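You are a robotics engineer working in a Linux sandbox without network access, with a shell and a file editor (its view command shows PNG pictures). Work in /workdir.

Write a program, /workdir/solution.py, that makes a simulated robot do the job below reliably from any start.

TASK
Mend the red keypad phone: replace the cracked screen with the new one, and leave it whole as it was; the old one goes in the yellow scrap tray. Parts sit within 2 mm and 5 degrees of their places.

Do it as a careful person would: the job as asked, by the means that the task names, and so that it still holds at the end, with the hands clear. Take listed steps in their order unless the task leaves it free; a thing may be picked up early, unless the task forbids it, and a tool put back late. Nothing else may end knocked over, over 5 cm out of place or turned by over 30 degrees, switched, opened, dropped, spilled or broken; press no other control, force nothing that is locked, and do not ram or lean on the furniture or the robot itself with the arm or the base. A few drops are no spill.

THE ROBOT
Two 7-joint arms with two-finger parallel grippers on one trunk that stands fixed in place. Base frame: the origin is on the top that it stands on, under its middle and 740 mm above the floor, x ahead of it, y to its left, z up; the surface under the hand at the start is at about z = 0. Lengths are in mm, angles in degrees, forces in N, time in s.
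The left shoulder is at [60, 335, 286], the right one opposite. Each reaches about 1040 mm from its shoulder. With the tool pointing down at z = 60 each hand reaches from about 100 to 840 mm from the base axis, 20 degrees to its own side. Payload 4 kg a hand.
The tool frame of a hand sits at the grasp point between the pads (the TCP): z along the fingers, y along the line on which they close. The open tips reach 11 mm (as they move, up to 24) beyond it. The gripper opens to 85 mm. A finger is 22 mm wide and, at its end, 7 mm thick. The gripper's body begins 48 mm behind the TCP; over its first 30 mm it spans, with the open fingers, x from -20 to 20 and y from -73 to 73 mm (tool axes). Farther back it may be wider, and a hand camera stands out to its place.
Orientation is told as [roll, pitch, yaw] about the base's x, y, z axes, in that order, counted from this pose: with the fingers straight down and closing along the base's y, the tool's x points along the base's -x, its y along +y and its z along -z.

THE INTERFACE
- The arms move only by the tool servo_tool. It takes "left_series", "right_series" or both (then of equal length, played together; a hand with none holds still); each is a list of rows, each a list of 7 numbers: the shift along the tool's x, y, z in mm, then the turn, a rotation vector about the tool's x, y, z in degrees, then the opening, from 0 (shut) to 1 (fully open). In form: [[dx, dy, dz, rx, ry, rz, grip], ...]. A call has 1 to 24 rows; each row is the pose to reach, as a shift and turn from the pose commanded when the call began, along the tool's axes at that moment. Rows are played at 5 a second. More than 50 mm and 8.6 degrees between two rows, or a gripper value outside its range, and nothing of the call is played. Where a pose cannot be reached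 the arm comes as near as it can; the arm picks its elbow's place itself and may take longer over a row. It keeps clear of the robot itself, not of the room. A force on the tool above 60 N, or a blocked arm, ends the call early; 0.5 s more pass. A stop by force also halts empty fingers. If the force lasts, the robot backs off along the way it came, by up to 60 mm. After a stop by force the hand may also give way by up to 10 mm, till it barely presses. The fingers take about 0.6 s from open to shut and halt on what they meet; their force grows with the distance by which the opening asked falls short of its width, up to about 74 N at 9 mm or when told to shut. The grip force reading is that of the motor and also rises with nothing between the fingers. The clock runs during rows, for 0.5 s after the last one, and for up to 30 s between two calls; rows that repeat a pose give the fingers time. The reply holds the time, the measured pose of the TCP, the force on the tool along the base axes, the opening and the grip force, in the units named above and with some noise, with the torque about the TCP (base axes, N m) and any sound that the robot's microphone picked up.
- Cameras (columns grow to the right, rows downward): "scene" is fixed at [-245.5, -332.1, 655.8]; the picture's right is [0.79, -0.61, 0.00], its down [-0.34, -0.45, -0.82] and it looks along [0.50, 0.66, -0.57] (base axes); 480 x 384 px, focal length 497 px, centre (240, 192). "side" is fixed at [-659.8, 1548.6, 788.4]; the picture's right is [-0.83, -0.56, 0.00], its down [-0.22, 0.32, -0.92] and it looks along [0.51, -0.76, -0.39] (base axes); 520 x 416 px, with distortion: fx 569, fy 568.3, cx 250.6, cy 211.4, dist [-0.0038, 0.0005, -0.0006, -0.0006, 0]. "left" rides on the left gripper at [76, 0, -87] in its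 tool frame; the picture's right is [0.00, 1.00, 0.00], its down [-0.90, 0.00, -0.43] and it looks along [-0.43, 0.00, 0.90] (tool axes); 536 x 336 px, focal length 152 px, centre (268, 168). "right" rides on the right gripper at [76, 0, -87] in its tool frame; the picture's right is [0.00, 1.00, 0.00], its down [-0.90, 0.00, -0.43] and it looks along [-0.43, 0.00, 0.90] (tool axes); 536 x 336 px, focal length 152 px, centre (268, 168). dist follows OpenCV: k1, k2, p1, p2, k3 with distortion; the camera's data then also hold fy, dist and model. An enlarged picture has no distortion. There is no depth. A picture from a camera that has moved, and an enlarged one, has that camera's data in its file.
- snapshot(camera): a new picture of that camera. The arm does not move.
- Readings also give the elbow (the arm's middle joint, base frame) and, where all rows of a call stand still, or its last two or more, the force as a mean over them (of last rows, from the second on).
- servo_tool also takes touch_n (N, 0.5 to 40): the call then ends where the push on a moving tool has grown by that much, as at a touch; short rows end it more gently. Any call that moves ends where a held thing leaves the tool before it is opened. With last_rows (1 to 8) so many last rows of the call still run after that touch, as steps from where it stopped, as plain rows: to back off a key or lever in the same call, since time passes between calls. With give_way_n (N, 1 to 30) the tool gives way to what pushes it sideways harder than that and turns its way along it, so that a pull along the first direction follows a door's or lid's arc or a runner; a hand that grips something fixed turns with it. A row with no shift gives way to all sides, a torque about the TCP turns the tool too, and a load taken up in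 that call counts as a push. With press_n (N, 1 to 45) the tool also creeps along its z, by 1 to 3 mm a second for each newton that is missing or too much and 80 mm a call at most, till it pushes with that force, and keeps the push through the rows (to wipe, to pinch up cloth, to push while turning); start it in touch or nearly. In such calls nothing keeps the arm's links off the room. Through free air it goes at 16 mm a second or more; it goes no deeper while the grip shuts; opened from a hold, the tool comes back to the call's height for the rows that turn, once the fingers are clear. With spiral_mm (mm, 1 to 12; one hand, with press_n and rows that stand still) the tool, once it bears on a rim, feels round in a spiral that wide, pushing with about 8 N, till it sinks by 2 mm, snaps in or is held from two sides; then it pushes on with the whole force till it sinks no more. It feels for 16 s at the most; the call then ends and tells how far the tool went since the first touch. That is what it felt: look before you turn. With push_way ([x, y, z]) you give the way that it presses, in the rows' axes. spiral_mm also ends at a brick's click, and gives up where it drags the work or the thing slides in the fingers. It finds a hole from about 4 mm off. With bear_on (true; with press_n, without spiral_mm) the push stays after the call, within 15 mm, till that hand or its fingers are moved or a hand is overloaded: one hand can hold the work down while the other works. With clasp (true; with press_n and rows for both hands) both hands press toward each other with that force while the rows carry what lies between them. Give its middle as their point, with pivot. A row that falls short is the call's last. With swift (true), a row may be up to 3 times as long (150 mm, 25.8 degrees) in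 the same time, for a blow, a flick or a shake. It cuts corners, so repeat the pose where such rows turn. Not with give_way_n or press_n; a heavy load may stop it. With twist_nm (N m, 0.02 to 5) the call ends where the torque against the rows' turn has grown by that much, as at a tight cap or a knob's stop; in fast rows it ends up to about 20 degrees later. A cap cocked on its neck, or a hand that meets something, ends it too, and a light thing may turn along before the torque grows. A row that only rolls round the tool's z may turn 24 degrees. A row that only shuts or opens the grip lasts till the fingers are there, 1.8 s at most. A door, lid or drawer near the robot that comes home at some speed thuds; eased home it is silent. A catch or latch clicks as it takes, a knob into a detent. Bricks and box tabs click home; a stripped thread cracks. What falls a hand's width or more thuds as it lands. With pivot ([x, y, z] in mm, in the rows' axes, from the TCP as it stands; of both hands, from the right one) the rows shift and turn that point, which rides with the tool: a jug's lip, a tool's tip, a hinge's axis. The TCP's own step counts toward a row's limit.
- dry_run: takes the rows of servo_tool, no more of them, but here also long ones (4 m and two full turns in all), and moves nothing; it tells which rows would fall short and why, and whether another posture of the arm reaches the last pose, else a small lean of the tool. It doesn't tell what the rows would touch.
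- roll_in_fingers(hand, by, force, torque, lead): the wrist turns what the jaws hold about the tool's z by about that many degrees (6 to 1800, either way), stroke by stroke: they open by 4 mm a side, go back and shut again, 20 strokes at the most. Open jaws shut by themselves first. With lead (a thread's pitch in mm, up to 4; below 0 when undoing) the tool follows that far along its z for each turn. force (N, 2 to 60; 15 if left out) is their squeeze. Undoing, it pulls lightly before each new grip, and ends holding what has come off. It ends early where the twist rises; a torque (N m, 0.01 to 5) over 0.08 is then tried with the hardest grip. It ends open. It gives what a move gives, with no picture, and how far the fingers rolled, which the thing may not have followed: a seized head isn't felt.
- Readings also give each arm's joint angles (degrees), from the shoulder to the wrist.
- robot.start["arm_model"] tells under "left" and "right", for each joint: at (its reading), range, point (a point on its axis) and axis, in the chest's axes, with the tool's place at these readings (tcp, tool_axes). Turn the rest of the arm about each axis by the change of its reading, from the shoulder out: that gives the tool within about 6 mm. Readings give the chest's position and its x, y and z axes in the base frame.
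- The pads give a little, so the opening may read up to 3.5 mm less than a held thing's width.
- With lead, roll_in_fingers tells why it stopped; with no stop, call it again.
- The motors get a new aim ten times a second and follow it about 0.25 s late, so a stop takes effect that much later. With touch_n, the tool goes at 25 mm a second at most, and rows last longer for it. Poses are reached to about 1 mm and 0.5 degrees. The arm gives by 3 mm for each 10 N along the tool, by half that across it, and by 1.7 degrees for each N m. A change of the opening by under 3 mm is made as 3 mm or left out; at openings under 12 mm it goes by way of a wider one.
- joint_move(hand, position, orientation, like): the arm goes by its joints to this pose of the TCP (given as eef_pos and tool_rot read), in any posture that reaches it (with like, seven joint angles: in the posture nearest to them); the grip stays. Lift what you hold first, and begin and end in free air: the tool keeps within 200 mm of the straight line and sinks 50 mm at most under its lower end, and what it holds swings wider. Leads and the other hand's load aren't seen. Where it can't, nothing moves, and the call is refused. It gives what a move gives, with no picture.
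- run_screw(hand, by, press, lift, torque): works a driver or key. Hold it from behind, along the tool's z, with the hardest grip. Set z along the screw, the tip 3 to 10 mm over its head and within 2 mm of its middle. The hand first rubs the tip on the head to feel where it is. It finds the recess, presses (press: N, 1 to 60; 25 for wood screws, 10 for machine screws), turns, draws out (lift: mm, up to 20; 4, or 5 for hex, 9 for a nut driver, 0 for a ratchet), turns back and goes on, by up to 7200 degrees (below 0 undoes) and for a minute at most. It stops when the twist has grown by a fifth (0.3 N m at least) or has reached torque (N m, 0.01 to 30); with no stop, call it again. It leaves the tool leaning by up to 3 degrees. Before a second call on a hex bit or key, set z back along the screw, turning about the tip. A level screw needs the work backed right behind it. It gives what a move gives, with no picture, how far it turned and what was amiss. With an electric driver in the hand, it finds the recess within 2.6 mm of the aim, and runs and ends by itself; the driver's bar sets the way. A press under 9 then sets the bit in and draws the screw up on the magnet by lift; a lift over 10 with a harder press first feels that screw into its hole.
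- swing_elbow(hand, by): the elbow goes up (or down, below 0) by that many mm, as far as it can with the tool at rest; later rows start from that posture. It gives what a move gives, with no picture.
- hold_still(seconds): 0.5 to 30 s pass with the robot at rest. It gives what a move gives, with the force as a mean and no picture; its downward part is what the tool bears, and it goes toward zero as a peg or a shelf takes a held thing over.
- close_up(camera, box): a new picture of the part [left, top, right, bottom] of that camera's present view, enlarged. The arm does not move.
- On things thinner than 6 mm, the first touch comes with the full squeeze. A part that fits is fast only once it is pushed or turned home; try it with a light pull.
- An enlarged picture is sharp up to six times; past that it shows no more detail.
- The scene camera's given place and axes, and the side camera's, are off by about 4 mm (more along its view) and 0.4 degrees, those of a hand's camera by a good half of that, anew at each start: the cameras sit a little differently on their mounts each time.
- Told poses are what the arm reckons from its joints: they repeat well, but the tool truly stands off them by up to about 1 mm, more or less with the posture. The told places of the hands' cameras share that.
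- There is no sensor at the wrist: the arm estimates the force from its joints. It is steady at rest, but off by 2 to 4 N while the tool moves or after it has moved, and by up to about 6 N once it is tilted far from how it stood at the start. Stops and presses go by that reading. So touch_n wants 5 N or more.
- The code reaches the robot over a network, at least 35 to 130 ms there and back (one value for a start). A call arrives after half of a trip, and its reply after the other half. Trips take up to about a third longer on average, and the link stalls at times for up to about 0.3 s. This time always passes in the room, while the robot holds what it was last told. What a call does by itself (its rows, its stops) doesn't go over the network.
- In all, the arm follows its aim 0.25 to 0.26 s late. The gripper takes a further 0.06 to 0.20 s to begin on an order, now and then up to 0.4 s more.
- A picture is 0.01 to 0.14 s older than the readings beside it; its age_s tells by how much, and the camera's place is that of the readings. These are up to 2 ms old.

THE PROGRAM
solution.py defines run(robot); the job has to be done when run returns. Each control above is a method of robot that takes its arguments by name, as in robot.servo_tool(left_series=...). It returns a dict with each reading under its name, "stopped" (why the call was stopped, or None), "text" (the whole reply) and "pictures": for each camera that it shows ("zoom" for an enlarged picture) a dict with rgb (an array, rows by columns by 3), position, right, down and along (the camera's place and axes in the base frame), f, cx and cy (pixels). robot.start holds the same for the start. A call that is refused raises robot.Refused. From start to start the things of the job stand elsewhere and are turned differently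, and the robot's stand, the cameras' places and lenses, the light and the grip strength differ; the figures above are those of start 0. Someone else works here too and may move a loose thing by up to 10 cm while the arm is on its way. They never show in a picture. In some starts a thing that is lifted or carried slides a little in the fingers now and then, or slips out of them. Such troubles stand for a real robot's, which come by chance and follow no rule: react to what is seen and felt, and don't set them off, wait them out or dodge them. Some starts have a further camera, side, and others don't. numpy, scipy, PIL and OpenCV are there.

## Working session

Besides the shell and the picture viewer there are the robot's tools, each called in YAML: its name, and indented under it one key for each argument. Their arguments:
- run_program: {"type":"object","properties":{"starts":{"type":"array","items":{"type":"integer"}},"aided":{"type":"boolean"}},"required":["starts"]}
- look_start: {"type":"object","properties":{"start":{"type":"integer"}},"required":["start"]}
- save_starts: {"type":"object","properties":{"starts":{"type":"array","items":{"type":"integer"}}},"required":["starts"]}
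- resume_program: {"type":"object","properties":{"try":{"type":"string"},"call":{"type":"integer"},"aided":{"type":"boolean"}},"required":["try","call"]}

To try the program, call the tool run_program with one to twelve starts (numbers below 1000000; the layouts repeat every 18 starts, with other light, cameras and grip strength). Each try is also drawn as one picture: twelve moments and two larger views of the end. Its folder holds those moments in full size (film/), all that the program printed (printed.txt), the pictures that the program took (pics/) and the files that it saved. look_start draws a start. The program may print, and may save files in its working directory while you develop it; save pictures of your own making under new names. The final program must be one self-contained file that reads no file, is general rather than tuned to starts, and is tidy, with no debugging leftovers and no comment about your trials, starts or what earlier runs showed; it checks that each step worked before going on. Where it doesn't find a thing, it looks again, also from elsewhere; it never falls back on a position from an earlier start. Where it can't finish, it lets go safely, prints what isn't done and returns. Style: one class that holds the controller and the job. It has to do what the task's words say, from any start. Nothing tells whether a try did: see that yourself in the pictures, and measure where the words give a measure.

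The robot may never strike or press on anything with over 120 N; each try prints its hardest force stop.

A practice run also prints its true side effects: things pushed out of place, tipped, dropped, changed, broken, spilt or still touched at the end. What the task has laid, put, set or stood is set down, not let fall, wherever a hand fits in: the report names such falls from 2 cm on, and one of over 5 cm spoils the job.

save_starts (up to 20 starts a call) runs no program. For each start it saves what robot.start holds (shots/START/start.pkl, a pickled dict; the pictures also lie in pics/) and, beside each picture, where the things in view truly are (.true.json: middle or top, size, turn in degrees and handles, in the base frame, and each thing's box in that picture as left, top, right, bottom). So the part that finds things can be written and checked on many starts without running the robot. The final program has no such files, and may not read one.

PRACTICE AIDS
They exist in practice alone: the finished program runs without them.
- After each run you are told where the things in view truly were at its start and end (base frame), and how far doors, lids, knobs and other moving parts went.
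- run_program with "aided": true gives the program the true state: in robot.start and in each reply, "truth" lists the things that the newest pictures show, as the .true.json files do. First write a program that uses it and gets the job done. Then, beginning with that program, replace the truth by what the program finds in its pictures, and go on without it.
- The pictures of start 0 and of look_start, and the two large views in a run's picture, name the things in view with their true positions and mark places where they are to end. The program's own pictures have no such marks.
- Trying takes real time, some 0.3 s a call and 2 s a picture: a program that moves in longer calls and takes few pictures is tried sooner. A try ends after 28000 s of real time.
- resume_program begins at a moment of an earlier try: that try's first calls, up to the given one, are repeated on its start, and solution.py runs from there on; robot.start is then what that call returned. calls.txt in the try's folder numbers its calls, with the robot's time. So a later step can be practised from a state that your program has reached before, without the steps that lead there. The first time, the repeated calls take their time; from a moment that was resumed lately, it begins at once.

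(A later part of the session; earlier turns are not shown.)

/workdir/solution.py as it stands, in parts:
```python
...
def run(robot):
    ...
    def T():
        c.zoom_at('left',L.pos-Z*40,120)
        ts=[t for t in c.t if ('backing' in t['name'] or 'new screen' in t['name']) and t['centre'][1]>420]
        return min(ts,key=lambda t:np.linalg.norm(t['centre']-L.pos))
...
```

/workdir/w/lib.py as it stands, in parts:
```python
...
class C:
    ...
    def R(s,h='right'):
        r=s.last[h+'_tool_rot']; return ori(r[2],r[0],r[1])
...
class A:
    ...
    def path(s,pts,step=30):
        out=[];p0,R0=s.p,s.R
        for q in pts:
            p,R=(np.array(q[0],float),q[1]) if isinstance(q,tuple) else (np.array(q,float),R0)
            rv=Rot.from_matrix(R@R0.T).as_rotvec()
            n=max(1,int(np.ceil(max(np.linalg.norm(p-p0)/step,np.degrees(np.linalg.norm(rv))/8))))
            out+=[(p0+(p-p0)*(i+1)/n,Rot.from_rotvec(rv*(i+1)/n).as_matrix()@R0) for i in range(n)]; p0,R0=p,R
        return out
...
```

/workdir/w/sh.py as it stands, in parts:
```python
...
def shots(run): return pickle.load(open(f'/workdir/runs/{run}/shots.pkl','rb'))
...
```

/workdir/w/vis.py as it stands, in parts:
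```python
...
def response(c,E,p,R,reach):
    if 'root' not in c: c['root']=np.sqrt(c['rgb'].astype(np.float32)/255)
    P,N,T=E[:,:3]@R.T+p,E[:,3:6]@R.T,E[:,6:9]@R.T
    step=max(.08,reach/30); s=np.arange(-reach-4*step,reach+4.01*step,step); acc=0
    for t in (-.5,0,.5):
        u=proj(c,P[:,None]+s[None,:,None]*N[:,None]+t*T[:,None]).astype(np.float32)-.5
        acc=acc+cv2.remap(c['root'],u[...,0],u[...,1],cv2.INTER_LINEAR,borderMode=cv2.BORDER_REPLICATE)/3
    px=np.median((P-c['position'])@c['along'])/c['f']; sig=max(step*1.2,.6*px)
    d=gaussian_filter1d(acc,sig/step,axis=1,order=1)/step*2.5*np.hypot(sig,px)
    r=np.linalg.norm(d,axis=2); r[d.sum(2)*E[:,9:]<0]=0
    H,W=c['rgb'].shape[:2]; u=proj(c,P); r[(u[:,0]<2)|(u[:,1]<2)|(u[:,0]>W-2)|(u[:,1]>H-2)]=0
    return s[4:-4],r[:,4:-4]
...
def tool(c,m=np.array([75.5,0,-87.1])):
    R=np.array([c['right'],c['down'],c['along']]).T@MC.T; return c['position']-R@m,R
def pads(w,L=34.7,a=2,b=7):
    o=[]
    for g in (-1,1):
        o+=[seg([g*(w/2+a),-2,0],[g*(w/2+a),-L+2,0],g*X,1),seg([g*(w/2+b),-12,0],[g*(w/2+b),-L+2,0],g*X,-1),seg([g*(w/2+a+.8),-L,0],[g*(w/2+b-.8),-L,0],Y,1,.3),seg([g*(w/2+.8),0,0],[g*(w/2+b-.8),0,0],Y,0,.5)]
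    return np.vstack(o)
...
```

View /workdir/w/a.png

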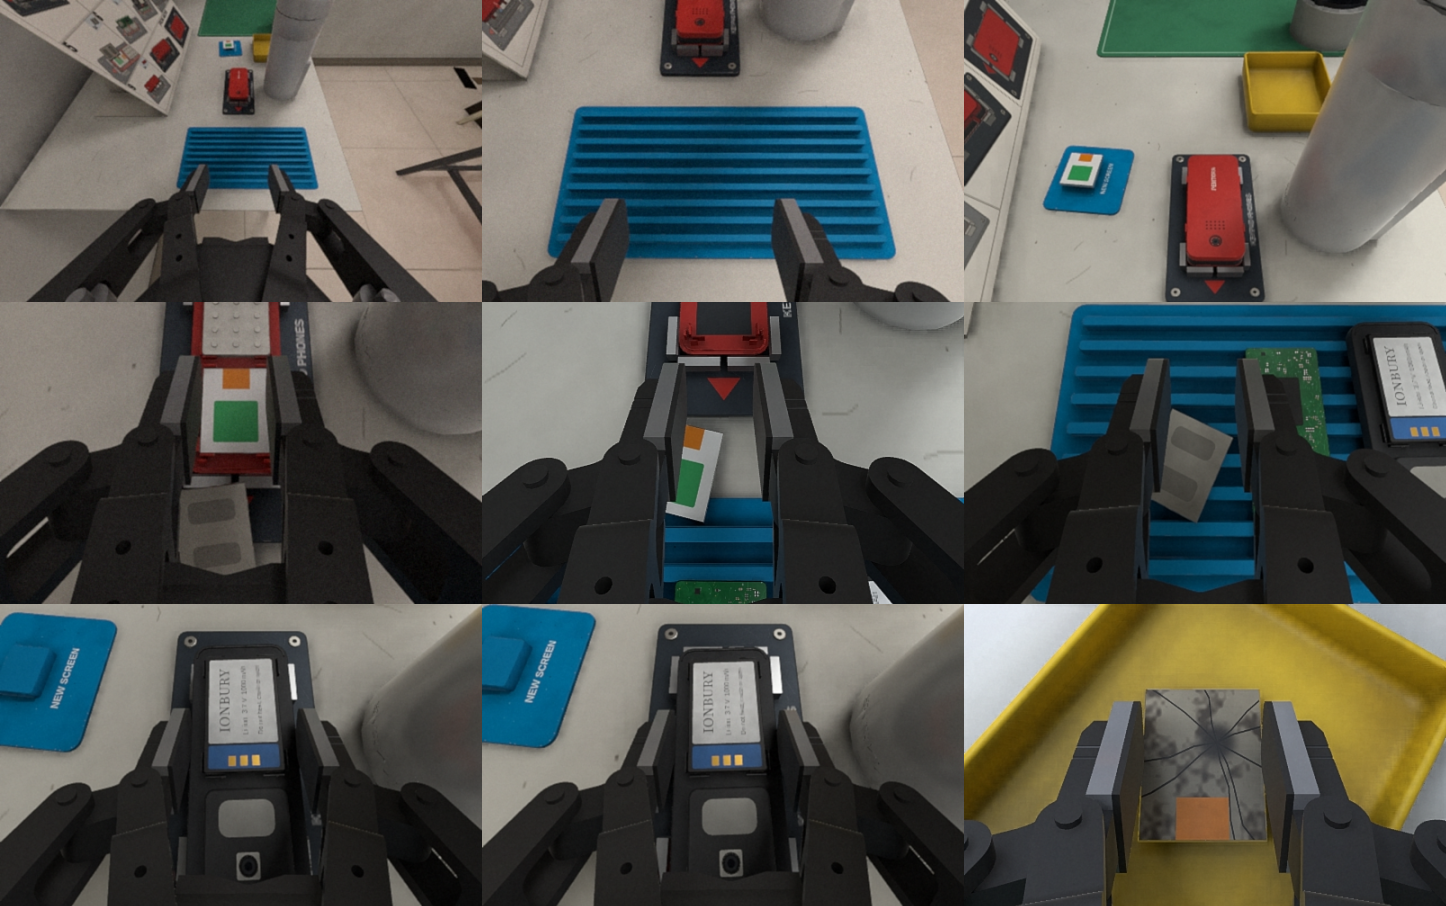

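```bash
cd /workdir; cat > w/s_vision.py <<'EOF'
"""Replace the cracked screen of the red keypad phone.

The left hand takes the phone apart onto the ribbed rest and builds it up again. The right hand
brings the new screen to the rest and takes the cracked one to the scrap tray. Both hands lean,
so that one corner of each pad grips a part while the hand camera looks down on it.

Poses are 4 x 4 matrices in the base frame (mm). A part's frame sits in the middle of its top face,
with y along the phone toward the camera end and z up.
"""
from collections import namedtuple

import cv2
import numpy as np
from scipy.ndimage import gaussian_filter1d
from scipy.spatial.transform import Rotation

X, Y, Z = np.eye(3)


# ---------------------------------------------------------------- geometry

def turn(rotvec):
    return Rotation.from_rotvec(rotvec, degrees=True).as_matrix()


def rotvec(R):
    return Rotation.from_matrix(R[:3, :3]).as_rotvec(degrees=True)


def pose(p=(0, 0, 0), R=np.eye(3)):
    T = np.eye(4)
    T[:3, :3], T[:3, 3] = R, p
    return T


def inv(T):
    return np.linalg.inv(T)


def apply(T, points):
    return np.asarray(points, float) @ T[:3, :3].T + T[:3, 3]


def moved(T, shift):
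    return pose(T[:3, 3] + shift, T[:3, :3])


def heading(T):
    return np.degrees(np.arctan2(-T[0, 1], T[1, 1]))


def tilt(T):
    return np.degrees(np.arccos(np.clip(T[2, 2], -1, 1)))


def flat(x, y, z, yaw=0.0):
    return pose((x, y, z), turn(Z * yaw))


def wrap(angle, period=360):
    return (angle + period / 2) % period - period / 2


def gap(A, B):
    """Shift and turn from pose B to pose A, along the base axes."""
    return A[:3, 3] - B[:3, 3], rotvec(A[:3, :3] @ B[:3, :3].T)


def blend(A, B, share):
    shift, spin = gap(B, A)
    return pose(A[:3, 3] + share * shift, turn(share * spin) @ A[:3, :3])


def fingertip(opening):
    """How far the pads reach beyond the TCP."""
    return np.sqrt(57.5 ** 2 - (opening / 2 - 5.5) ** 2) - 33


# ---------------------------------------------------------------- shapes
# An edge point is (x, y, z, outward normal, sign); sign is +1 where it is brighter outside,
# -1 where it is darker outside and 0 where that depends on the background.

def line(a, b, normal, sign=0, spacing=1.5):
    count = max(2, int(np.linalg.norm(np.subtract(b, a)) / spacing) + 1)
    return np.array([[*p, *normal, sign] for p in np.linspace(a, b, count)])


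def box(y, width, length, z=0.0, corner=1.0, sign=0, sides='lrfb'):
    a, b, c = width / 2, length / 2, corner
    ends = {'l': ((-a, y - b + c, z), (-a, y + b - c, z), -X), 'r': ((a, y - b + c, z), (a, y + b - c, z), X),
            'f': ((c - a, y + b, z), (a - c, y + b, z), Y), 'b': ((c - a, y - b, z), (a - c, y - b, z), -Y)}
    return np.vstack([line(*ends[side], sign) for side in sides])


def ring(y, radius, z=0.0, sign=0):
    normals = [turn(Z * a) @ X for a in range(0, 360, 15)]
    return np.array([[*(radius * n + (0, y, z)), *n, sign] for n in normals])


# size: width, length, thickness; patches: (colour, y, width, length) areas on the top face;
# grip: y of the pad corners and their depth under the top; under: the top's depth below the cover's;
# rim: how far above its seat a part stands when it hangs on the guides; snaps: whether it clicks in.
Part = namedtuple('Part', 'size edges patches grip under rim snaps')

SCREEN_EDGES = [box(0, 34, 42), box(-15.5, 14, 11, sides='lrf')]
BATTERY_EDGES = [box(-4.6, 30, 40, corner=1.5, sign=-1), box(21, 30, 9.6, corner=1.5, sign=-1, sides='lrf')]
BATTERY_PATCHES = [('grey', -4.6, 26, 36), ('blue', 21, 26, 7)]
BATTERY_IN_FRAME = pose((0, -19, 0))
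PARTS = {
    'cover': Part((48, 112, 15),
                  np.vstack([box(0, 48, 112, -1, 9, sides='fb'), box(0, 48, 44, -1, sides='lr'),
                             box(40, 48, 16, -1, sides='lr'), box(-40, 48, 16, -1, sides='lr'), ring(41, 5.4, 0, 1)]),
                  [('red', -8, 40, 80)], (0, 4.5), 0, 10, True),
    'frame': Part((48, 112, 14),
                  np.vstack([box(0, 48, 112, -5, 9), box(25, 22, 13, 0, 4, -1), box(41, 8.6, 8.6, 0, 1, -1)]
                            + [edges - (0, 19, 0, 0, 0, 0, 0) for edges in BATTERY_EDGES]),
                  [('grey', 0, 40, 100), ('blue', 2, 26, 7)], (-5, 11.5), 1, 6.5, True),
    'battery': Part((34, 54, 5), np.vstack(BATTERY_EDGES), BATTERY_PATCHES, (0, 3.5), 1, 5.5, False),
    'board': Part((39, 100, 1.2),
                  np.vstack([box(0, 39, 100, 0, 2), box(30, 26, 26, 1.6, 1.5, -1), box(-21, 16, 25, 1, 1.5)]),
                  [('green', 4, 34, 22), ('green', -42, 34, 12), ('grey', 30, 22, 22)], (0, 3.3), 9.2, 3.5, True),
    'plate': Part((34, 42, 1.6),
                  np.vstack([box(0, 34, 42), box(10, 22, 10, 0, 3, 1), box(-10, 22, 10, 0, 3, 1)]),
                  [('grey', 0, 30, 38)], (0, 2.4), 10.6, 1.5, False),
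    'cracked screen': Part((34, 42, 3.4), np.vstack(SCREEN_EDGES),
                           [('grey', 6, 28, 24), ('orange', -15.5, 11, 8)], (0, 2.9), 12.2, 4.8, False),
    'new screen': Part((34, 42, 3.4), np.vstack(SCREEN_EDGES + [box(6, 22, 20, 0, 1.5, 1)]),
                       [('green', 6, 19, 17), ('orange', -15.5, 11, 8)], (0, 2.9), 12.2, 4.8, False),
}
HUES = {'red': (2, 16), 'orange': (30, 13), 'yellow': (48, 14), 'green': (135, 40), 'blue': (205, 25)}


# ---------------------------------------------------------------- vision
# A view is a picture's dict, with the camera's place corrected and the hand's pose and opening added.

def project(view, points):
    d = np.asarray(points, float) - view['position']
    depth = np.maximum(d @ view['along'], 1e-3)
    return np.stack([view['cx'] + view['f'] * (d @ view['right']) / depth,
                     view['cy'] + view['f'] * (d @ view['down']) / depth], -1)


def sample(view, points, layer='root'):
    uv = np.clip(project(view, points) - 0.5, -1e4, 1e4).astype(np.float32)
    return cv2.remap(view[layer], uv[..., 0], uv[..., 1], cv2.INTER_LINEAR, borderMode=cv2.BORDER_REPLICATE)


def visible(view, points):
    """Which points lie within the picture and are not behind the gripper."""
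    height, width = view['rgb'].shape[:2]
    uv = project(view, points)
    seen = (uv > 2).all(-1) & (uv[..., 0] < width - 2) & (uv[..., 1] < height - 2)
    if 'tool' not in view:
        return seen
    to_tool = inv(view['tool'])
    eye, ray = apply(to_tool, view['position']), apply(to_tool, points)
    ray = ray - eye
    ray[..., 1] = np.abs(ray[..., 1] + eye[1]) - eye[1]
    half, tip = view['opening'] / 2, fingertip(view['opening'])
    for low, high in (((-12, half - 0.7, tip - 37), (12, half + 8, tip + 0.5)),
                      ((-14, half + 4, tip - 45), (14, half + 14, tip - 9)),
                      ((-20, half - 1, -60), (20, half + 32, tip - 42)),
                      ((-37, -60, -130), (37, 60, -62))):
        with np.errstate(divide='ignore', invalid='ignore'):
            a, b = (low - eye) / ray, (high - eye) / ray
        enter, leave = np.minimum(a, b).max(-1), np.maximum(a, b).min(-1)
        seen &= ~((enter < leave) & (enter < 1) & (leave > 0))
    return seen


def colour_map(root, colour):
    """How well each pixel fits the colour, from 0 to 1."""
    hue, saturation, value = cv2.split(cv2.cvtColor(root * root, cv2.COLOR_RGB2HSV))
    vivid = np.clip((saturation - 0.27) / 0.16, 0, 1) * np.clip((value - 0.06) / 0.06, 0, 1)
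    if colour == 'grey':
        return 1 - np.clip((saturation - 0.36) / 0.16, 0, 1) * np.clip((value - 0.08) / 0.08, 0, 1)
    middle, spread = HUES[colour]
    return vivid * np.clip((spread - np.abs(wrap(hue - middle))) / 6 + 1, 0, 1)


def edge_response(view, edges, T, reach):
    """Offsets along the normals, and each edge point's contrast at these offsets."""
    points, normals = apply(T, edges[:, :3]), edges[:, 3:6] @ T[:3, :3].T
    along = np.cross(T[:3, 2], normals)
    step = max(0.08, reach / 30)
    count = int(reach / step) + 4
    offsets = np.arange(-count, count + 1) * step
    rays = points[:, None] + offsets[:, None] * normals[:, None]
    profile = np.mean([sample(view, rays + t * along[:, None]) for t in (-0.5, 0, 0.5)], 0)
    pixel = np.median((points - view['position']) @ view['along']) / view['f']
    blur = max(1.2 * step, 0.6 * pixel)
    slope = gaussian_filter1d(profile, blur / step, axis=1, order=1) * 2.5 * np.hypot(blur, pixel) / step
    contrast = np.linalg.norm(slope, axis=2)
    contrast[slope.sum(2) * edges[:, 6:] < 0] = 0
    return offsets[4:-4], contrast[:, 4:-4]


def vote(view, edges, T, reach, swing):
    """The shift (up to reach) and turn (up to swing) in the part's plane that meets most edges."""
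    lever = np.radians(np.cross(edges[:, :3], edges[:, 3:6])[:, 2])
    longest = np.abs(lever).max()
    offsets, contrast = edge_response(view, edges, T, 1.2 * reach + swing * longest)
    votes, step = contrast / (contrast + 0.08), offsets[1] - offsets[0]
    shifts = np.arange(-reach, reach + step / 2, step)
    normals, group = np.unique(edges[:, 3:5].round(2), axis=0, return_inverse=True)
    best = (-1, 0, 0, 0)
    for angle in np.linspace(-swing, swing, 2 * int(swing * longest / step) + 1):
        index = np.rint((shifts + angle * lever[:, None] - offsets[0]) / step).astype(int)
        met = np.take_along_axis(votes, np.clip(index, 0, len(offsets) - 1), 1)
        total = sum(np.interp(shifts[:, None] * n[0] + shifts * n[1], shifts, met[group.ravel() == k].sum(0))
                    for k, n in enumerate(normals))
        i, j = np.unravel_index(total.argmax(), total.shape)
        best = max(best, (total[i, j], shifts[i], shifts[j], angle))
    return T @ flat(best[1], best[2], 0, best[3])


def refine(view, edges, T, freedom, reaches):
    """Least-squares fit of the edges; freedom is the expected error in x, y, z and the three turns.

    Gives the pose and the share of the edge points that lie on an edge of the picture.
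    """
    start, prior, rows = T, np.diag(1 / np.square(freedom)), np.arange(len(edges))
    for reach in reaches:
        offsets, contrast = edge_response(view, edges, T, reach)
        k = np.clip((contrast * np.exp(-0.5 * (offsets / reach) ** 2)).argmax(1), 1, len(offsets) - 2)
        a, b, c = contrast[rows, k - 1], contrast[rows, k], contrast[rows, k + 1]
        found = offsets[k] + (offsets[1] - offsets[0]) * np.clip(0.5 * (a - c) / (a - 2 * b + c - 1e-9), -1, 1)
        trust = (b >= a) * (b >= c) * np.clip((b - 0.02) / 0.05, 0, 1)
        normals = edges[:, 3:6] @ T[:3, :3].T
        planes = np.cross(apply(T, edges[:, :3]) + found[:, None] * normals - view['position'],
                          np.cross(T[:3, 2], normals))
        planes /= np.linalg.norm(planes, axis=1)[:, None]
        for round_ in range(5):
            arms = edges[:, :3] @ T[:3, :3].T
            miss = ((arms + T[:3, 3] - view['position']) * planes).sum(1)
            J = np.c_[planes, np.radians(np.cross(arms, planes))]
            weight = trust / (1 + (miss / (reach * (0.3 if round_ else 1))) ** 2) / 0.09
            step = -np.linalg.solve(J.T @ (J * weight[:, None]) + prior,
                                    J.T @ (weight * miss) + prior @ np.concatenate(gap(T, start)))
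            T = pose(T[:3, 3] + step[:3], turn(step[3:]) @ T[:3, :3])
    return T, float(np.mean(trust * (np.abs(miss) < 0.6 * reach)))


def colour_fit(view, part, T):
    """How well the worst of the part's coloured areas agrees with the picture."""
    fits = [1.0]
    for colour, y, width, length in part.patches:
        u, v = np.meshgrid(np.linspace(-width / 2, width / 2, 9), y + np.linspace(-length / 2, length / 2, 9))
        points = apply(T, np.dstack([u, v, 0 * u]))
        seen = visible(view, points)
        if seen.sum() > 8:
            fits.append(colour_map(sample(view, points), colour)[seen].mean())
    return min(fits)


def fit(view, part, guess, reach=3.0, swing=3.0, sway=3.0):
    """The pose of a part near the guess, and a score from 0 to 1; sway is the tilt to allow for."""
    T, score = guess, 0.0
    for reaches in ((1.5, 1.0), (0.8, 0.6, 0.5)):
        edges = part.edges[visible(view, apply(T, part.edges[:, :3]))]
        if len(edges) < 0.4 * len(part.edges):
            return guess, 0.0
        if T is guess:
            T = vote(view, edges, T, reach, swing)
        T, score = refine(view, edges, T, (20, 20, 2 * sway, sway, sway, 20), reaches)
    return T, score * min(1.0, colour_fit(view, part, T) / 0.6)


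def fit_widely(view, part, guess):
    """As fit, for a part that may lie askew or higher than thought."""
    sight = guess[:3, 3] - view['position']
    best = fit(view, part, guess, 6, 8, 6)
    for nearer in (0, 0.06, -0.06):
        for lean in ((0, 0), (14, 0), (-14, 0), (0, 16), (0, -16), (28, 0), (-28, 0), (0, 32), (0, -32)):
            if best[1] > 0.85:
                return best
            tried = moved(guess, -nearer * sight) @ pose(R=turn((*lean, 0)))
            best = max(best, fit(view, part, tried, 6, 8, 8), key=lambda result: result[1])
    return max(best, fit(view, part, best[0], 2, 3, 8), key=lambda result: result[1])


def top_view(view, middle, half):
    """The picture seen from straight above at 1 mm a pixel, and which of its pixels are valid."""
    x, y = np.meshgrid(np.arange(-half, half + 1.0), np.arange(-half, half + 1.0))
    points = np.dstack([x, y, 0 * x]) + middle
    return sample(view, points), visible(view, points)


def candidates(view, part, middle, half, count=6):
    """Rough level poses where the part's edges and colours best match the picture."""
    root, seen = top_view(view, middle, half)
    smooth = cv2.GaussianBlur(root, (0, 0), 0.7)
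    gx, gy = (cv2.Sobel(smooth, cv2.CV_32F, dx, 1 - dx) / 4 for dx in (1, 0))
    norm = (gx * gx + gy * gy).sum(2) + 0.04 ** 2
    inner = cv2.erode(seen.astype(np.uint8), np.ones((5, 5), np.uint8))
    layers = [cv2.GaussianBlur(m.sum(2) / norm * inner, (0, 0), 1.2) for m in (gx * gx - gy * gy, 2 * gx * gy)]
    layers += [colour_map(root, patch[0]) * seen for patch in part.patches]
    size = int(np.hypot(*part.size[:2]) / 2) + 3
    found = []
    for yaw in np.arange(-180, 180, 6 if size < 45 else 4):
        T = flat(size, size, 0, yaw)
        stamps = np.zeros((len(layers), 2 * size + 1, 2 * size + 1), np.float32)
        u, v = np.rint(apply(T, part.edges[:, :3])[:, :2]).astype(int).T
        angle = 2 * (np.arctan2(part.edges[:, 4], part.edges[:, 3]) + np.radians(yaw))
        np.add.at(stamps[0], (v, u), 2 * np.cos(angle) / len(u))
        np.add.at(stamps[1], (v, u), 2 * np.sin(angle) / len(u))
        for stamp, (_, y, width, length) in zip(stamps[2:], part.patches):
            corners = apply(T, [(i * width / 2, y + j * length / 2, 0) for i, j in ((-1, -1), (1, -1), (1, 1), (-1, 1))])
            cv2.fillConvexPoly(stamp, np.rint(corners[:, :2]).astype(np.int32), 1)
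            stamp /= stamp.sum() * len(part.patches)
        match = sum(cv2.filter2D(layer.astype(np.float32), -1, stamp, borderType=cv2.BORDER_CONSTANT)
                    for layer, stamp in zip(layers, stamps))
        for _ in range(2):
            _, score, _, (u, v) = cv2.minMaxLoc(match)
            found.append((score, u, v, yaw))
            cv2.circle(match, (u, v), 15, -1, -1)
    kept = []
    for _, u, v, yaw in sorted(found, reverse=True):
        if all(np.hypot(u - a, v - b) > 8 or abs(wrap(yaw - c)) > 20 for a, b, c in kept):
            kept.append((u, v, yaw))
            if len(kept) == count:
                break
    return [flat(middle[0] + u - half, middle[1] + v - half, middle[2], yaw) for u, v, yaw in kept]


def search(view, part, middle, half):
    """The best pose of the part within half of the middle, and its score."""
    results = [fit(view, part, T, 4, 5, 8) for T in candidates(view, part, middle, half)]
    return max(results, key=lambda result: result[1])


def find_area(view, colour, middle, half, size):
    """The level pose of a coloured rectangle of this size (x, y), or None."""
    root, seen = top_view(view, middle, half)
    mask = ((colour_map(root, colour) > 0.5) & seen).astype(np.uint8)
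    mask = cv2.morphologyEx(cv2.morphologyEx(mask, cv2.MORPH_OPEN, np.ones((3, 3))), cv2.MORPH_CLOSE, np.ones((9, 9)))
    for contour in cv2.findContours(mask, cv2.RETR_EXTERNAL, cv2.CHAIN_APPROX_NONE)[0]:
        (u, v), sides, yaw = cv2.minAreaRect(contour)
        if (sides[0] > sides[1]) != (size[0] > size[1]):
            sides, yaw = sides[::-1], yaw + 90
        if np.all(np.abs(np.divide(sides, size) - 1) < 0.16):
            return flat(middle[0] + u - half, middle[1] + v - half, middle[2], wrap(yaw, 180))
    return None


def camera_error(view, tool, opening):
    """How far the hand camera sits off its told place (tool axes), from the light strips on the pads."""
    edges = []
    for side in (-1, 1):
        inner, outer = side * (opening / 2 + 2.07), side * (opening / 2 + 6.87)
        edges += [line((inner, -2, 0), (inner, -32, 0), side * X, 1), line((outer, -12, 0), (outer, -32, 0), side * X, -1),
                  line((inner + side, -34.7, 0), (outer - side, -34.7, 0), Y, 1, 0.3),
                  line((inner, 0, 0), (outer - side, 0, 0), Y, 0, 0.5)]
    edges = np.vstack(edges)
    told = tool @ pose((11, 0, fingertip(opening)), np.eye(3)[:, (1, 2, 0)])
    sight = apply(told, (0, -17, 0)) - view['position']
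    results = [refine(view, edges, vote(view, edges, moved(told, farther * sight), 9, 0),
                      (50, 50, 50, 0.01, 0.01, 0.01), (1.2, 0.7, 0.5)) for farther in (-0.06, -0.03, 0, 0.03, 0.06)]
    T, score = max(results, key=lambda result: result[1])
    return tool[:3, :3].T @ (told[:3, 3] - T[:3, 3]), score
EOF
cat > w/ev.py <<'EOF'
import sys,time; sys.path.insert(0,'/workdir/w')
from s_vision import *; from sh import *
np.set_printoptions(precision=2,suppress=True,linewidth=200)
MOUNT=pose((75.5,0,-87.1),np.array([[0,1,0],[-.9024,0,-.431],[-.431,0,.9024]]).T)
KEY={'cover':'red battery cover','frame':'inner frame','board':'keypad board','plate':'backing plate','cracked':'cracked screen','new screen':'new screen'}
def raw(s):
    v=dict(s['cam']); v['root']=np.sqrt(v['rgb'].astype(np.float32)/255); return v,pose(v['position'],np.array([v['right'],v['down'],v['along']]).T)@inv(MOUNT)
def load(run):
    S=shots(run); err={}
    for s in S:
        v,t=raw(s)
        if s['tag']=='fingers': err[s['hand']]=camera_error(v,t,s['w'])
        if s['hand'] in err: v['position']=v['position']+t[:3,:3]@err[s['hand']][0]
        v['tool']=t; v['opening']=s['w']; s['v']=v
    return S,err
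def true(s,n):
    t=[t for t in s['truth'] if t['name']==KEY.get(n,n)]
    if not t: return None
    t=t[0]; P=PARTS[n if n!='cracked' else 'cracked screen']; top={'board':-.2}.get(n,P.size[2]/2)
    return flat(*t['centre'][:2],t['centre'][2]+top,t['yaw']+90)
def draw(v,E,T,k=1):
    im=cv2.resize((255*(v['rgb']/255.)**.75).astype(np.uint8),None,fx=k,fy=k); P=apply(T,E[:,:3]); vis=visible(v,P)
    for u,o in zip(project(v,P),vis): cv2.circle(im,(int(u[0]*k),int(u[1]*k)),0 if k==1 else 1,(255,255,0) if o else (255,0,255),-1)
    return im
EOF
python3 - <<'EOF'
import sys; sys.path.insert(0,'/workdir/w')
from ev import *
res={}; rs=np.random.RandomState(0); t0=time.time(); n_=0
for k in (0,1,3,4,5,6,7,8):
    S,err=load(f'020_start{k}'); print(k,{h:(e[0],round(e[1],2)) for h,e in err.items()})
    for s in S:
        if ':' not in s['tag']: continue
        n,w=s['tag'].split(':')
        if n not in KEY or w not in('seat','grip','up','set','rest','hover','up2','done'): continue
        T=true(s,n)
        if T is None: continue
        P=PARTS[n if n!='cracked' else 'cracked screen']
        F,sc=fit(s['v'],P,T@flat(*rs.uniform(-1.5,1.5,3),rs.uniform(-1.5,1.5))); n_+=1
        res.setdefault((n,s['hand'][0],w),[]).append(np.r_[np.concatenate(gap(F,T)),sc])
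print((time.time()-t0)/n_)
for k,v in sorted(res.items()):
    v=np.array(v)
    if k[2] in('seat','grip','rest','hover','up'): print(k,len(v),'mean',v.mean(0)[:6],'sd',v.std(0)[:6],'score %.2f..%.2f'%(v[:,6].min(),v[:,6].max()))
EOF
```

```text
0 {'left': (array([1.58, 1.02, 1.02]), 0.75), 'right': (array([ 2.97, -3.67, -0.33]), 0.83)}
1 {'left': (array([ 4.65, -1.7 ,  0.52]), 0.55), 'right': (array([ 2.35, -1.95,  4.1 ]), 0.49)}
3 {'left': (array([1.12, 0.67, 1.1 ]), 0.58), 'right': (array([4.7 , 0.17, 1.53]), 0.71)}
4 {'left': (array([ 1.01,  2.6 , -1.43]), 0.56), 'right': (array([-0.33,  0.9 ,  4.44]), 0.67)}
5 {'left': (array([ 0.43, -0.6 ,  3.15]), 0.72), 'right': (array([0.79, 0.63, 0.85]), 0.48)}
6 {'left': (array([4.03, 0.17, 1.3 ]), 0.6), 'right': (array([ 1.75, -0.31, -0.89]), 0.66)}
7 {'left': (array([0.7 , 0.8 , 1.48]), 0.78), 'right': (array([ 0.98, -1.01, -1.45]), 0.75)}
8 {'left': (array([-0.04,  1.13,  4.99]), 0.85), 'right': (array([0.65, 0.38, 2.03]), 0.69)}
0.01720735831047172
('board', 'l', 'grip') 8 mean [ 0.1  -1.22  0.69 -1.02 -0.29 -0.04] sd [0.34 0.43 0.45 0.75 0.73 0.15] score 0.30..0.52
('board', 'l', 'rest') 8 mean [ 0.05 -1.27  0.79 -1.3  -0.12 -0.07] sd [0.58 0.53 0.58 0.55 0.31 0.13] score 0.37..0.57
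('board', 'l', 'seat') 8 mean [ 0.02 -1.33  0.66 -1.3  -0.29 -0.06] sd [0.38 0.41 0.48 1.11 0.59 0.16] score 0.36..0.51
('board', 'l', 'up') 8 mean [-0.07 -1.28  0.46 -1.14 -1.78 -0.15] sd [0.42 0.67 0.56 0.66 1.23 0.19] score 0.29..0.68
('cover', 'l', 'grip') 8 mean [-0.01 -2.21  0.78 -0.32 -1.19 -0.04] sd [0.29 0.39 0.38 0.44 0.43 0.18] score 0.38..0.64
('cover', 'l', 'rest') 8 mean [ 0.   -2.02  1.92  0.06  0.08  0.12] sd [0.49 0.48 1.23 0.58 0.74 0.25] score 0.14..0.57
('cover', 'l', 'seat') 8 mean [ 0.12 -1.58  1.27 -0.16 -1.09 -0.02] sd [0.28 1.48 0.23 0.54 0.75 0.2 ] score 0.25..0.70
('cover', 'l', 'up') 8 mean [ 0.05 -2.45  1.03  0.01 -0.97 -0.05] sd [0.36 0.81 0.71 1.03 1.17 0.23] score 0.21..0.68
('cracked', 'l', 'grip') 8 mean [-0.13 -2.15  0.53  0.18 -0.52  0.04] sd [0.32 0.45 0.44 0.88 0.72 0.26] score 0.74..0.90
('cracked', 'l', 'rest') 8 mean [ 0.09 -1.27  0.53 -0.36 -0.17 -0.13] sd [0.4  1.75 0.42 0.45 0.34 0.32] score 0.50..0.95
('cracked', 'l', 'seat') 8 mean [ 0.08 -1.52  0.64  0.47 -1.25  0.17] sd [0.33 0.87 0.41 0.74 0.48 0.21] score 0.59..0.84
('cracked', 'l', 'up') 8 mean [ 0.07 -1.24  1.14  0.09 -0.04 -0.12] sd [0.39 1.35 0.32 0.29 0.52 0.27] score 0.57..0.94
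('cracked', 'r', 'grip') 8 mean [ 0.41  1.22  1.26 -1.08  0.38 -0.08] sd [0.82 0.9  0.69 0.6  0.59 0.33] score 0.56..0.88
('cracked', 'r', 'hover') 8 mean [ 0.52  1.62  1.36 -0.89  0.48 -0.19] sd [0.96 0.78 0.85 0.38 0.43 0.31] score 0.79..0.94
('frame', 'l', 'grip') 8 mean [ 0.03 -2.37 -0.22  0.4   0.38 -0.06] sd [0.28 0.31 0.57 0.51 1.13 0.27] score 0.30..0.63
('frame', 'l', 'rest') 8 mean [-0.13 -2.34  1.3  -0.09 -0.32 -0.03] sd [0.43 0.24 0.49 1.   0.31 0.31] score 0.34..0.60
('frame', 'l', 'seat') 8 mean [-0.01 -2.28 -0.08 -0.12 -0.27 -0.07] sd [0.23 0.28 0.45 0.97 0.63 0.21] score 0.31..0.59
('frame', 'l', 'up') 8 mean [-0.04 -2.4   0.4   0.83 -0.25 -0.11] sd [0.44 0.59 1.01 0.76 1.58 0.44] score 0.30..0.59
('new screen', 'r', 'grip') 8 mean [-0.1   1.1   0.87 -0.38 -0.31 -0.1 ] sd [0.61 1.16 0.49 0.87 1.11 0.32] score 0.48..0.87
('new screen', 'r', 'hover') 8 mean [-0.03  0.65  0.36 -0.09  0.2  -0.25] sd [0.94 1.6  0.54 1.14 0.97 0.29] score 0.44..0.86
('plate', 'l', 'grip') 8 mean [ 0.01 -2.27 -0.29  0.4  -0.53  0.15] sd [0.39 0.53 0.48 0.35 0.42 0.22] score 0.79..0.91
('plate', 'l', 'rest') 8 mean [ 0.1  -2.06  0.28  1.39  0.1  -0.05] sd [0.47 0.28 0.44 0.25 0.44 0.27] score 0.85..0.91
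('plate', 'l', 'seat') 8 mean [-0.05 -2.27 -0.43  1.05 -0.66  0.16] sd [0.35 0.51 0.34 0.23 0.35 0.18] score 0.73..0.90
('plate', 'l', 'up') 8 mean [ 0.05 -1.81  0.16  0.66 -0.78  0.02] sd [0.5  0.4  0.28 0.5  0.4  0.22] score 0.40..0.94
```

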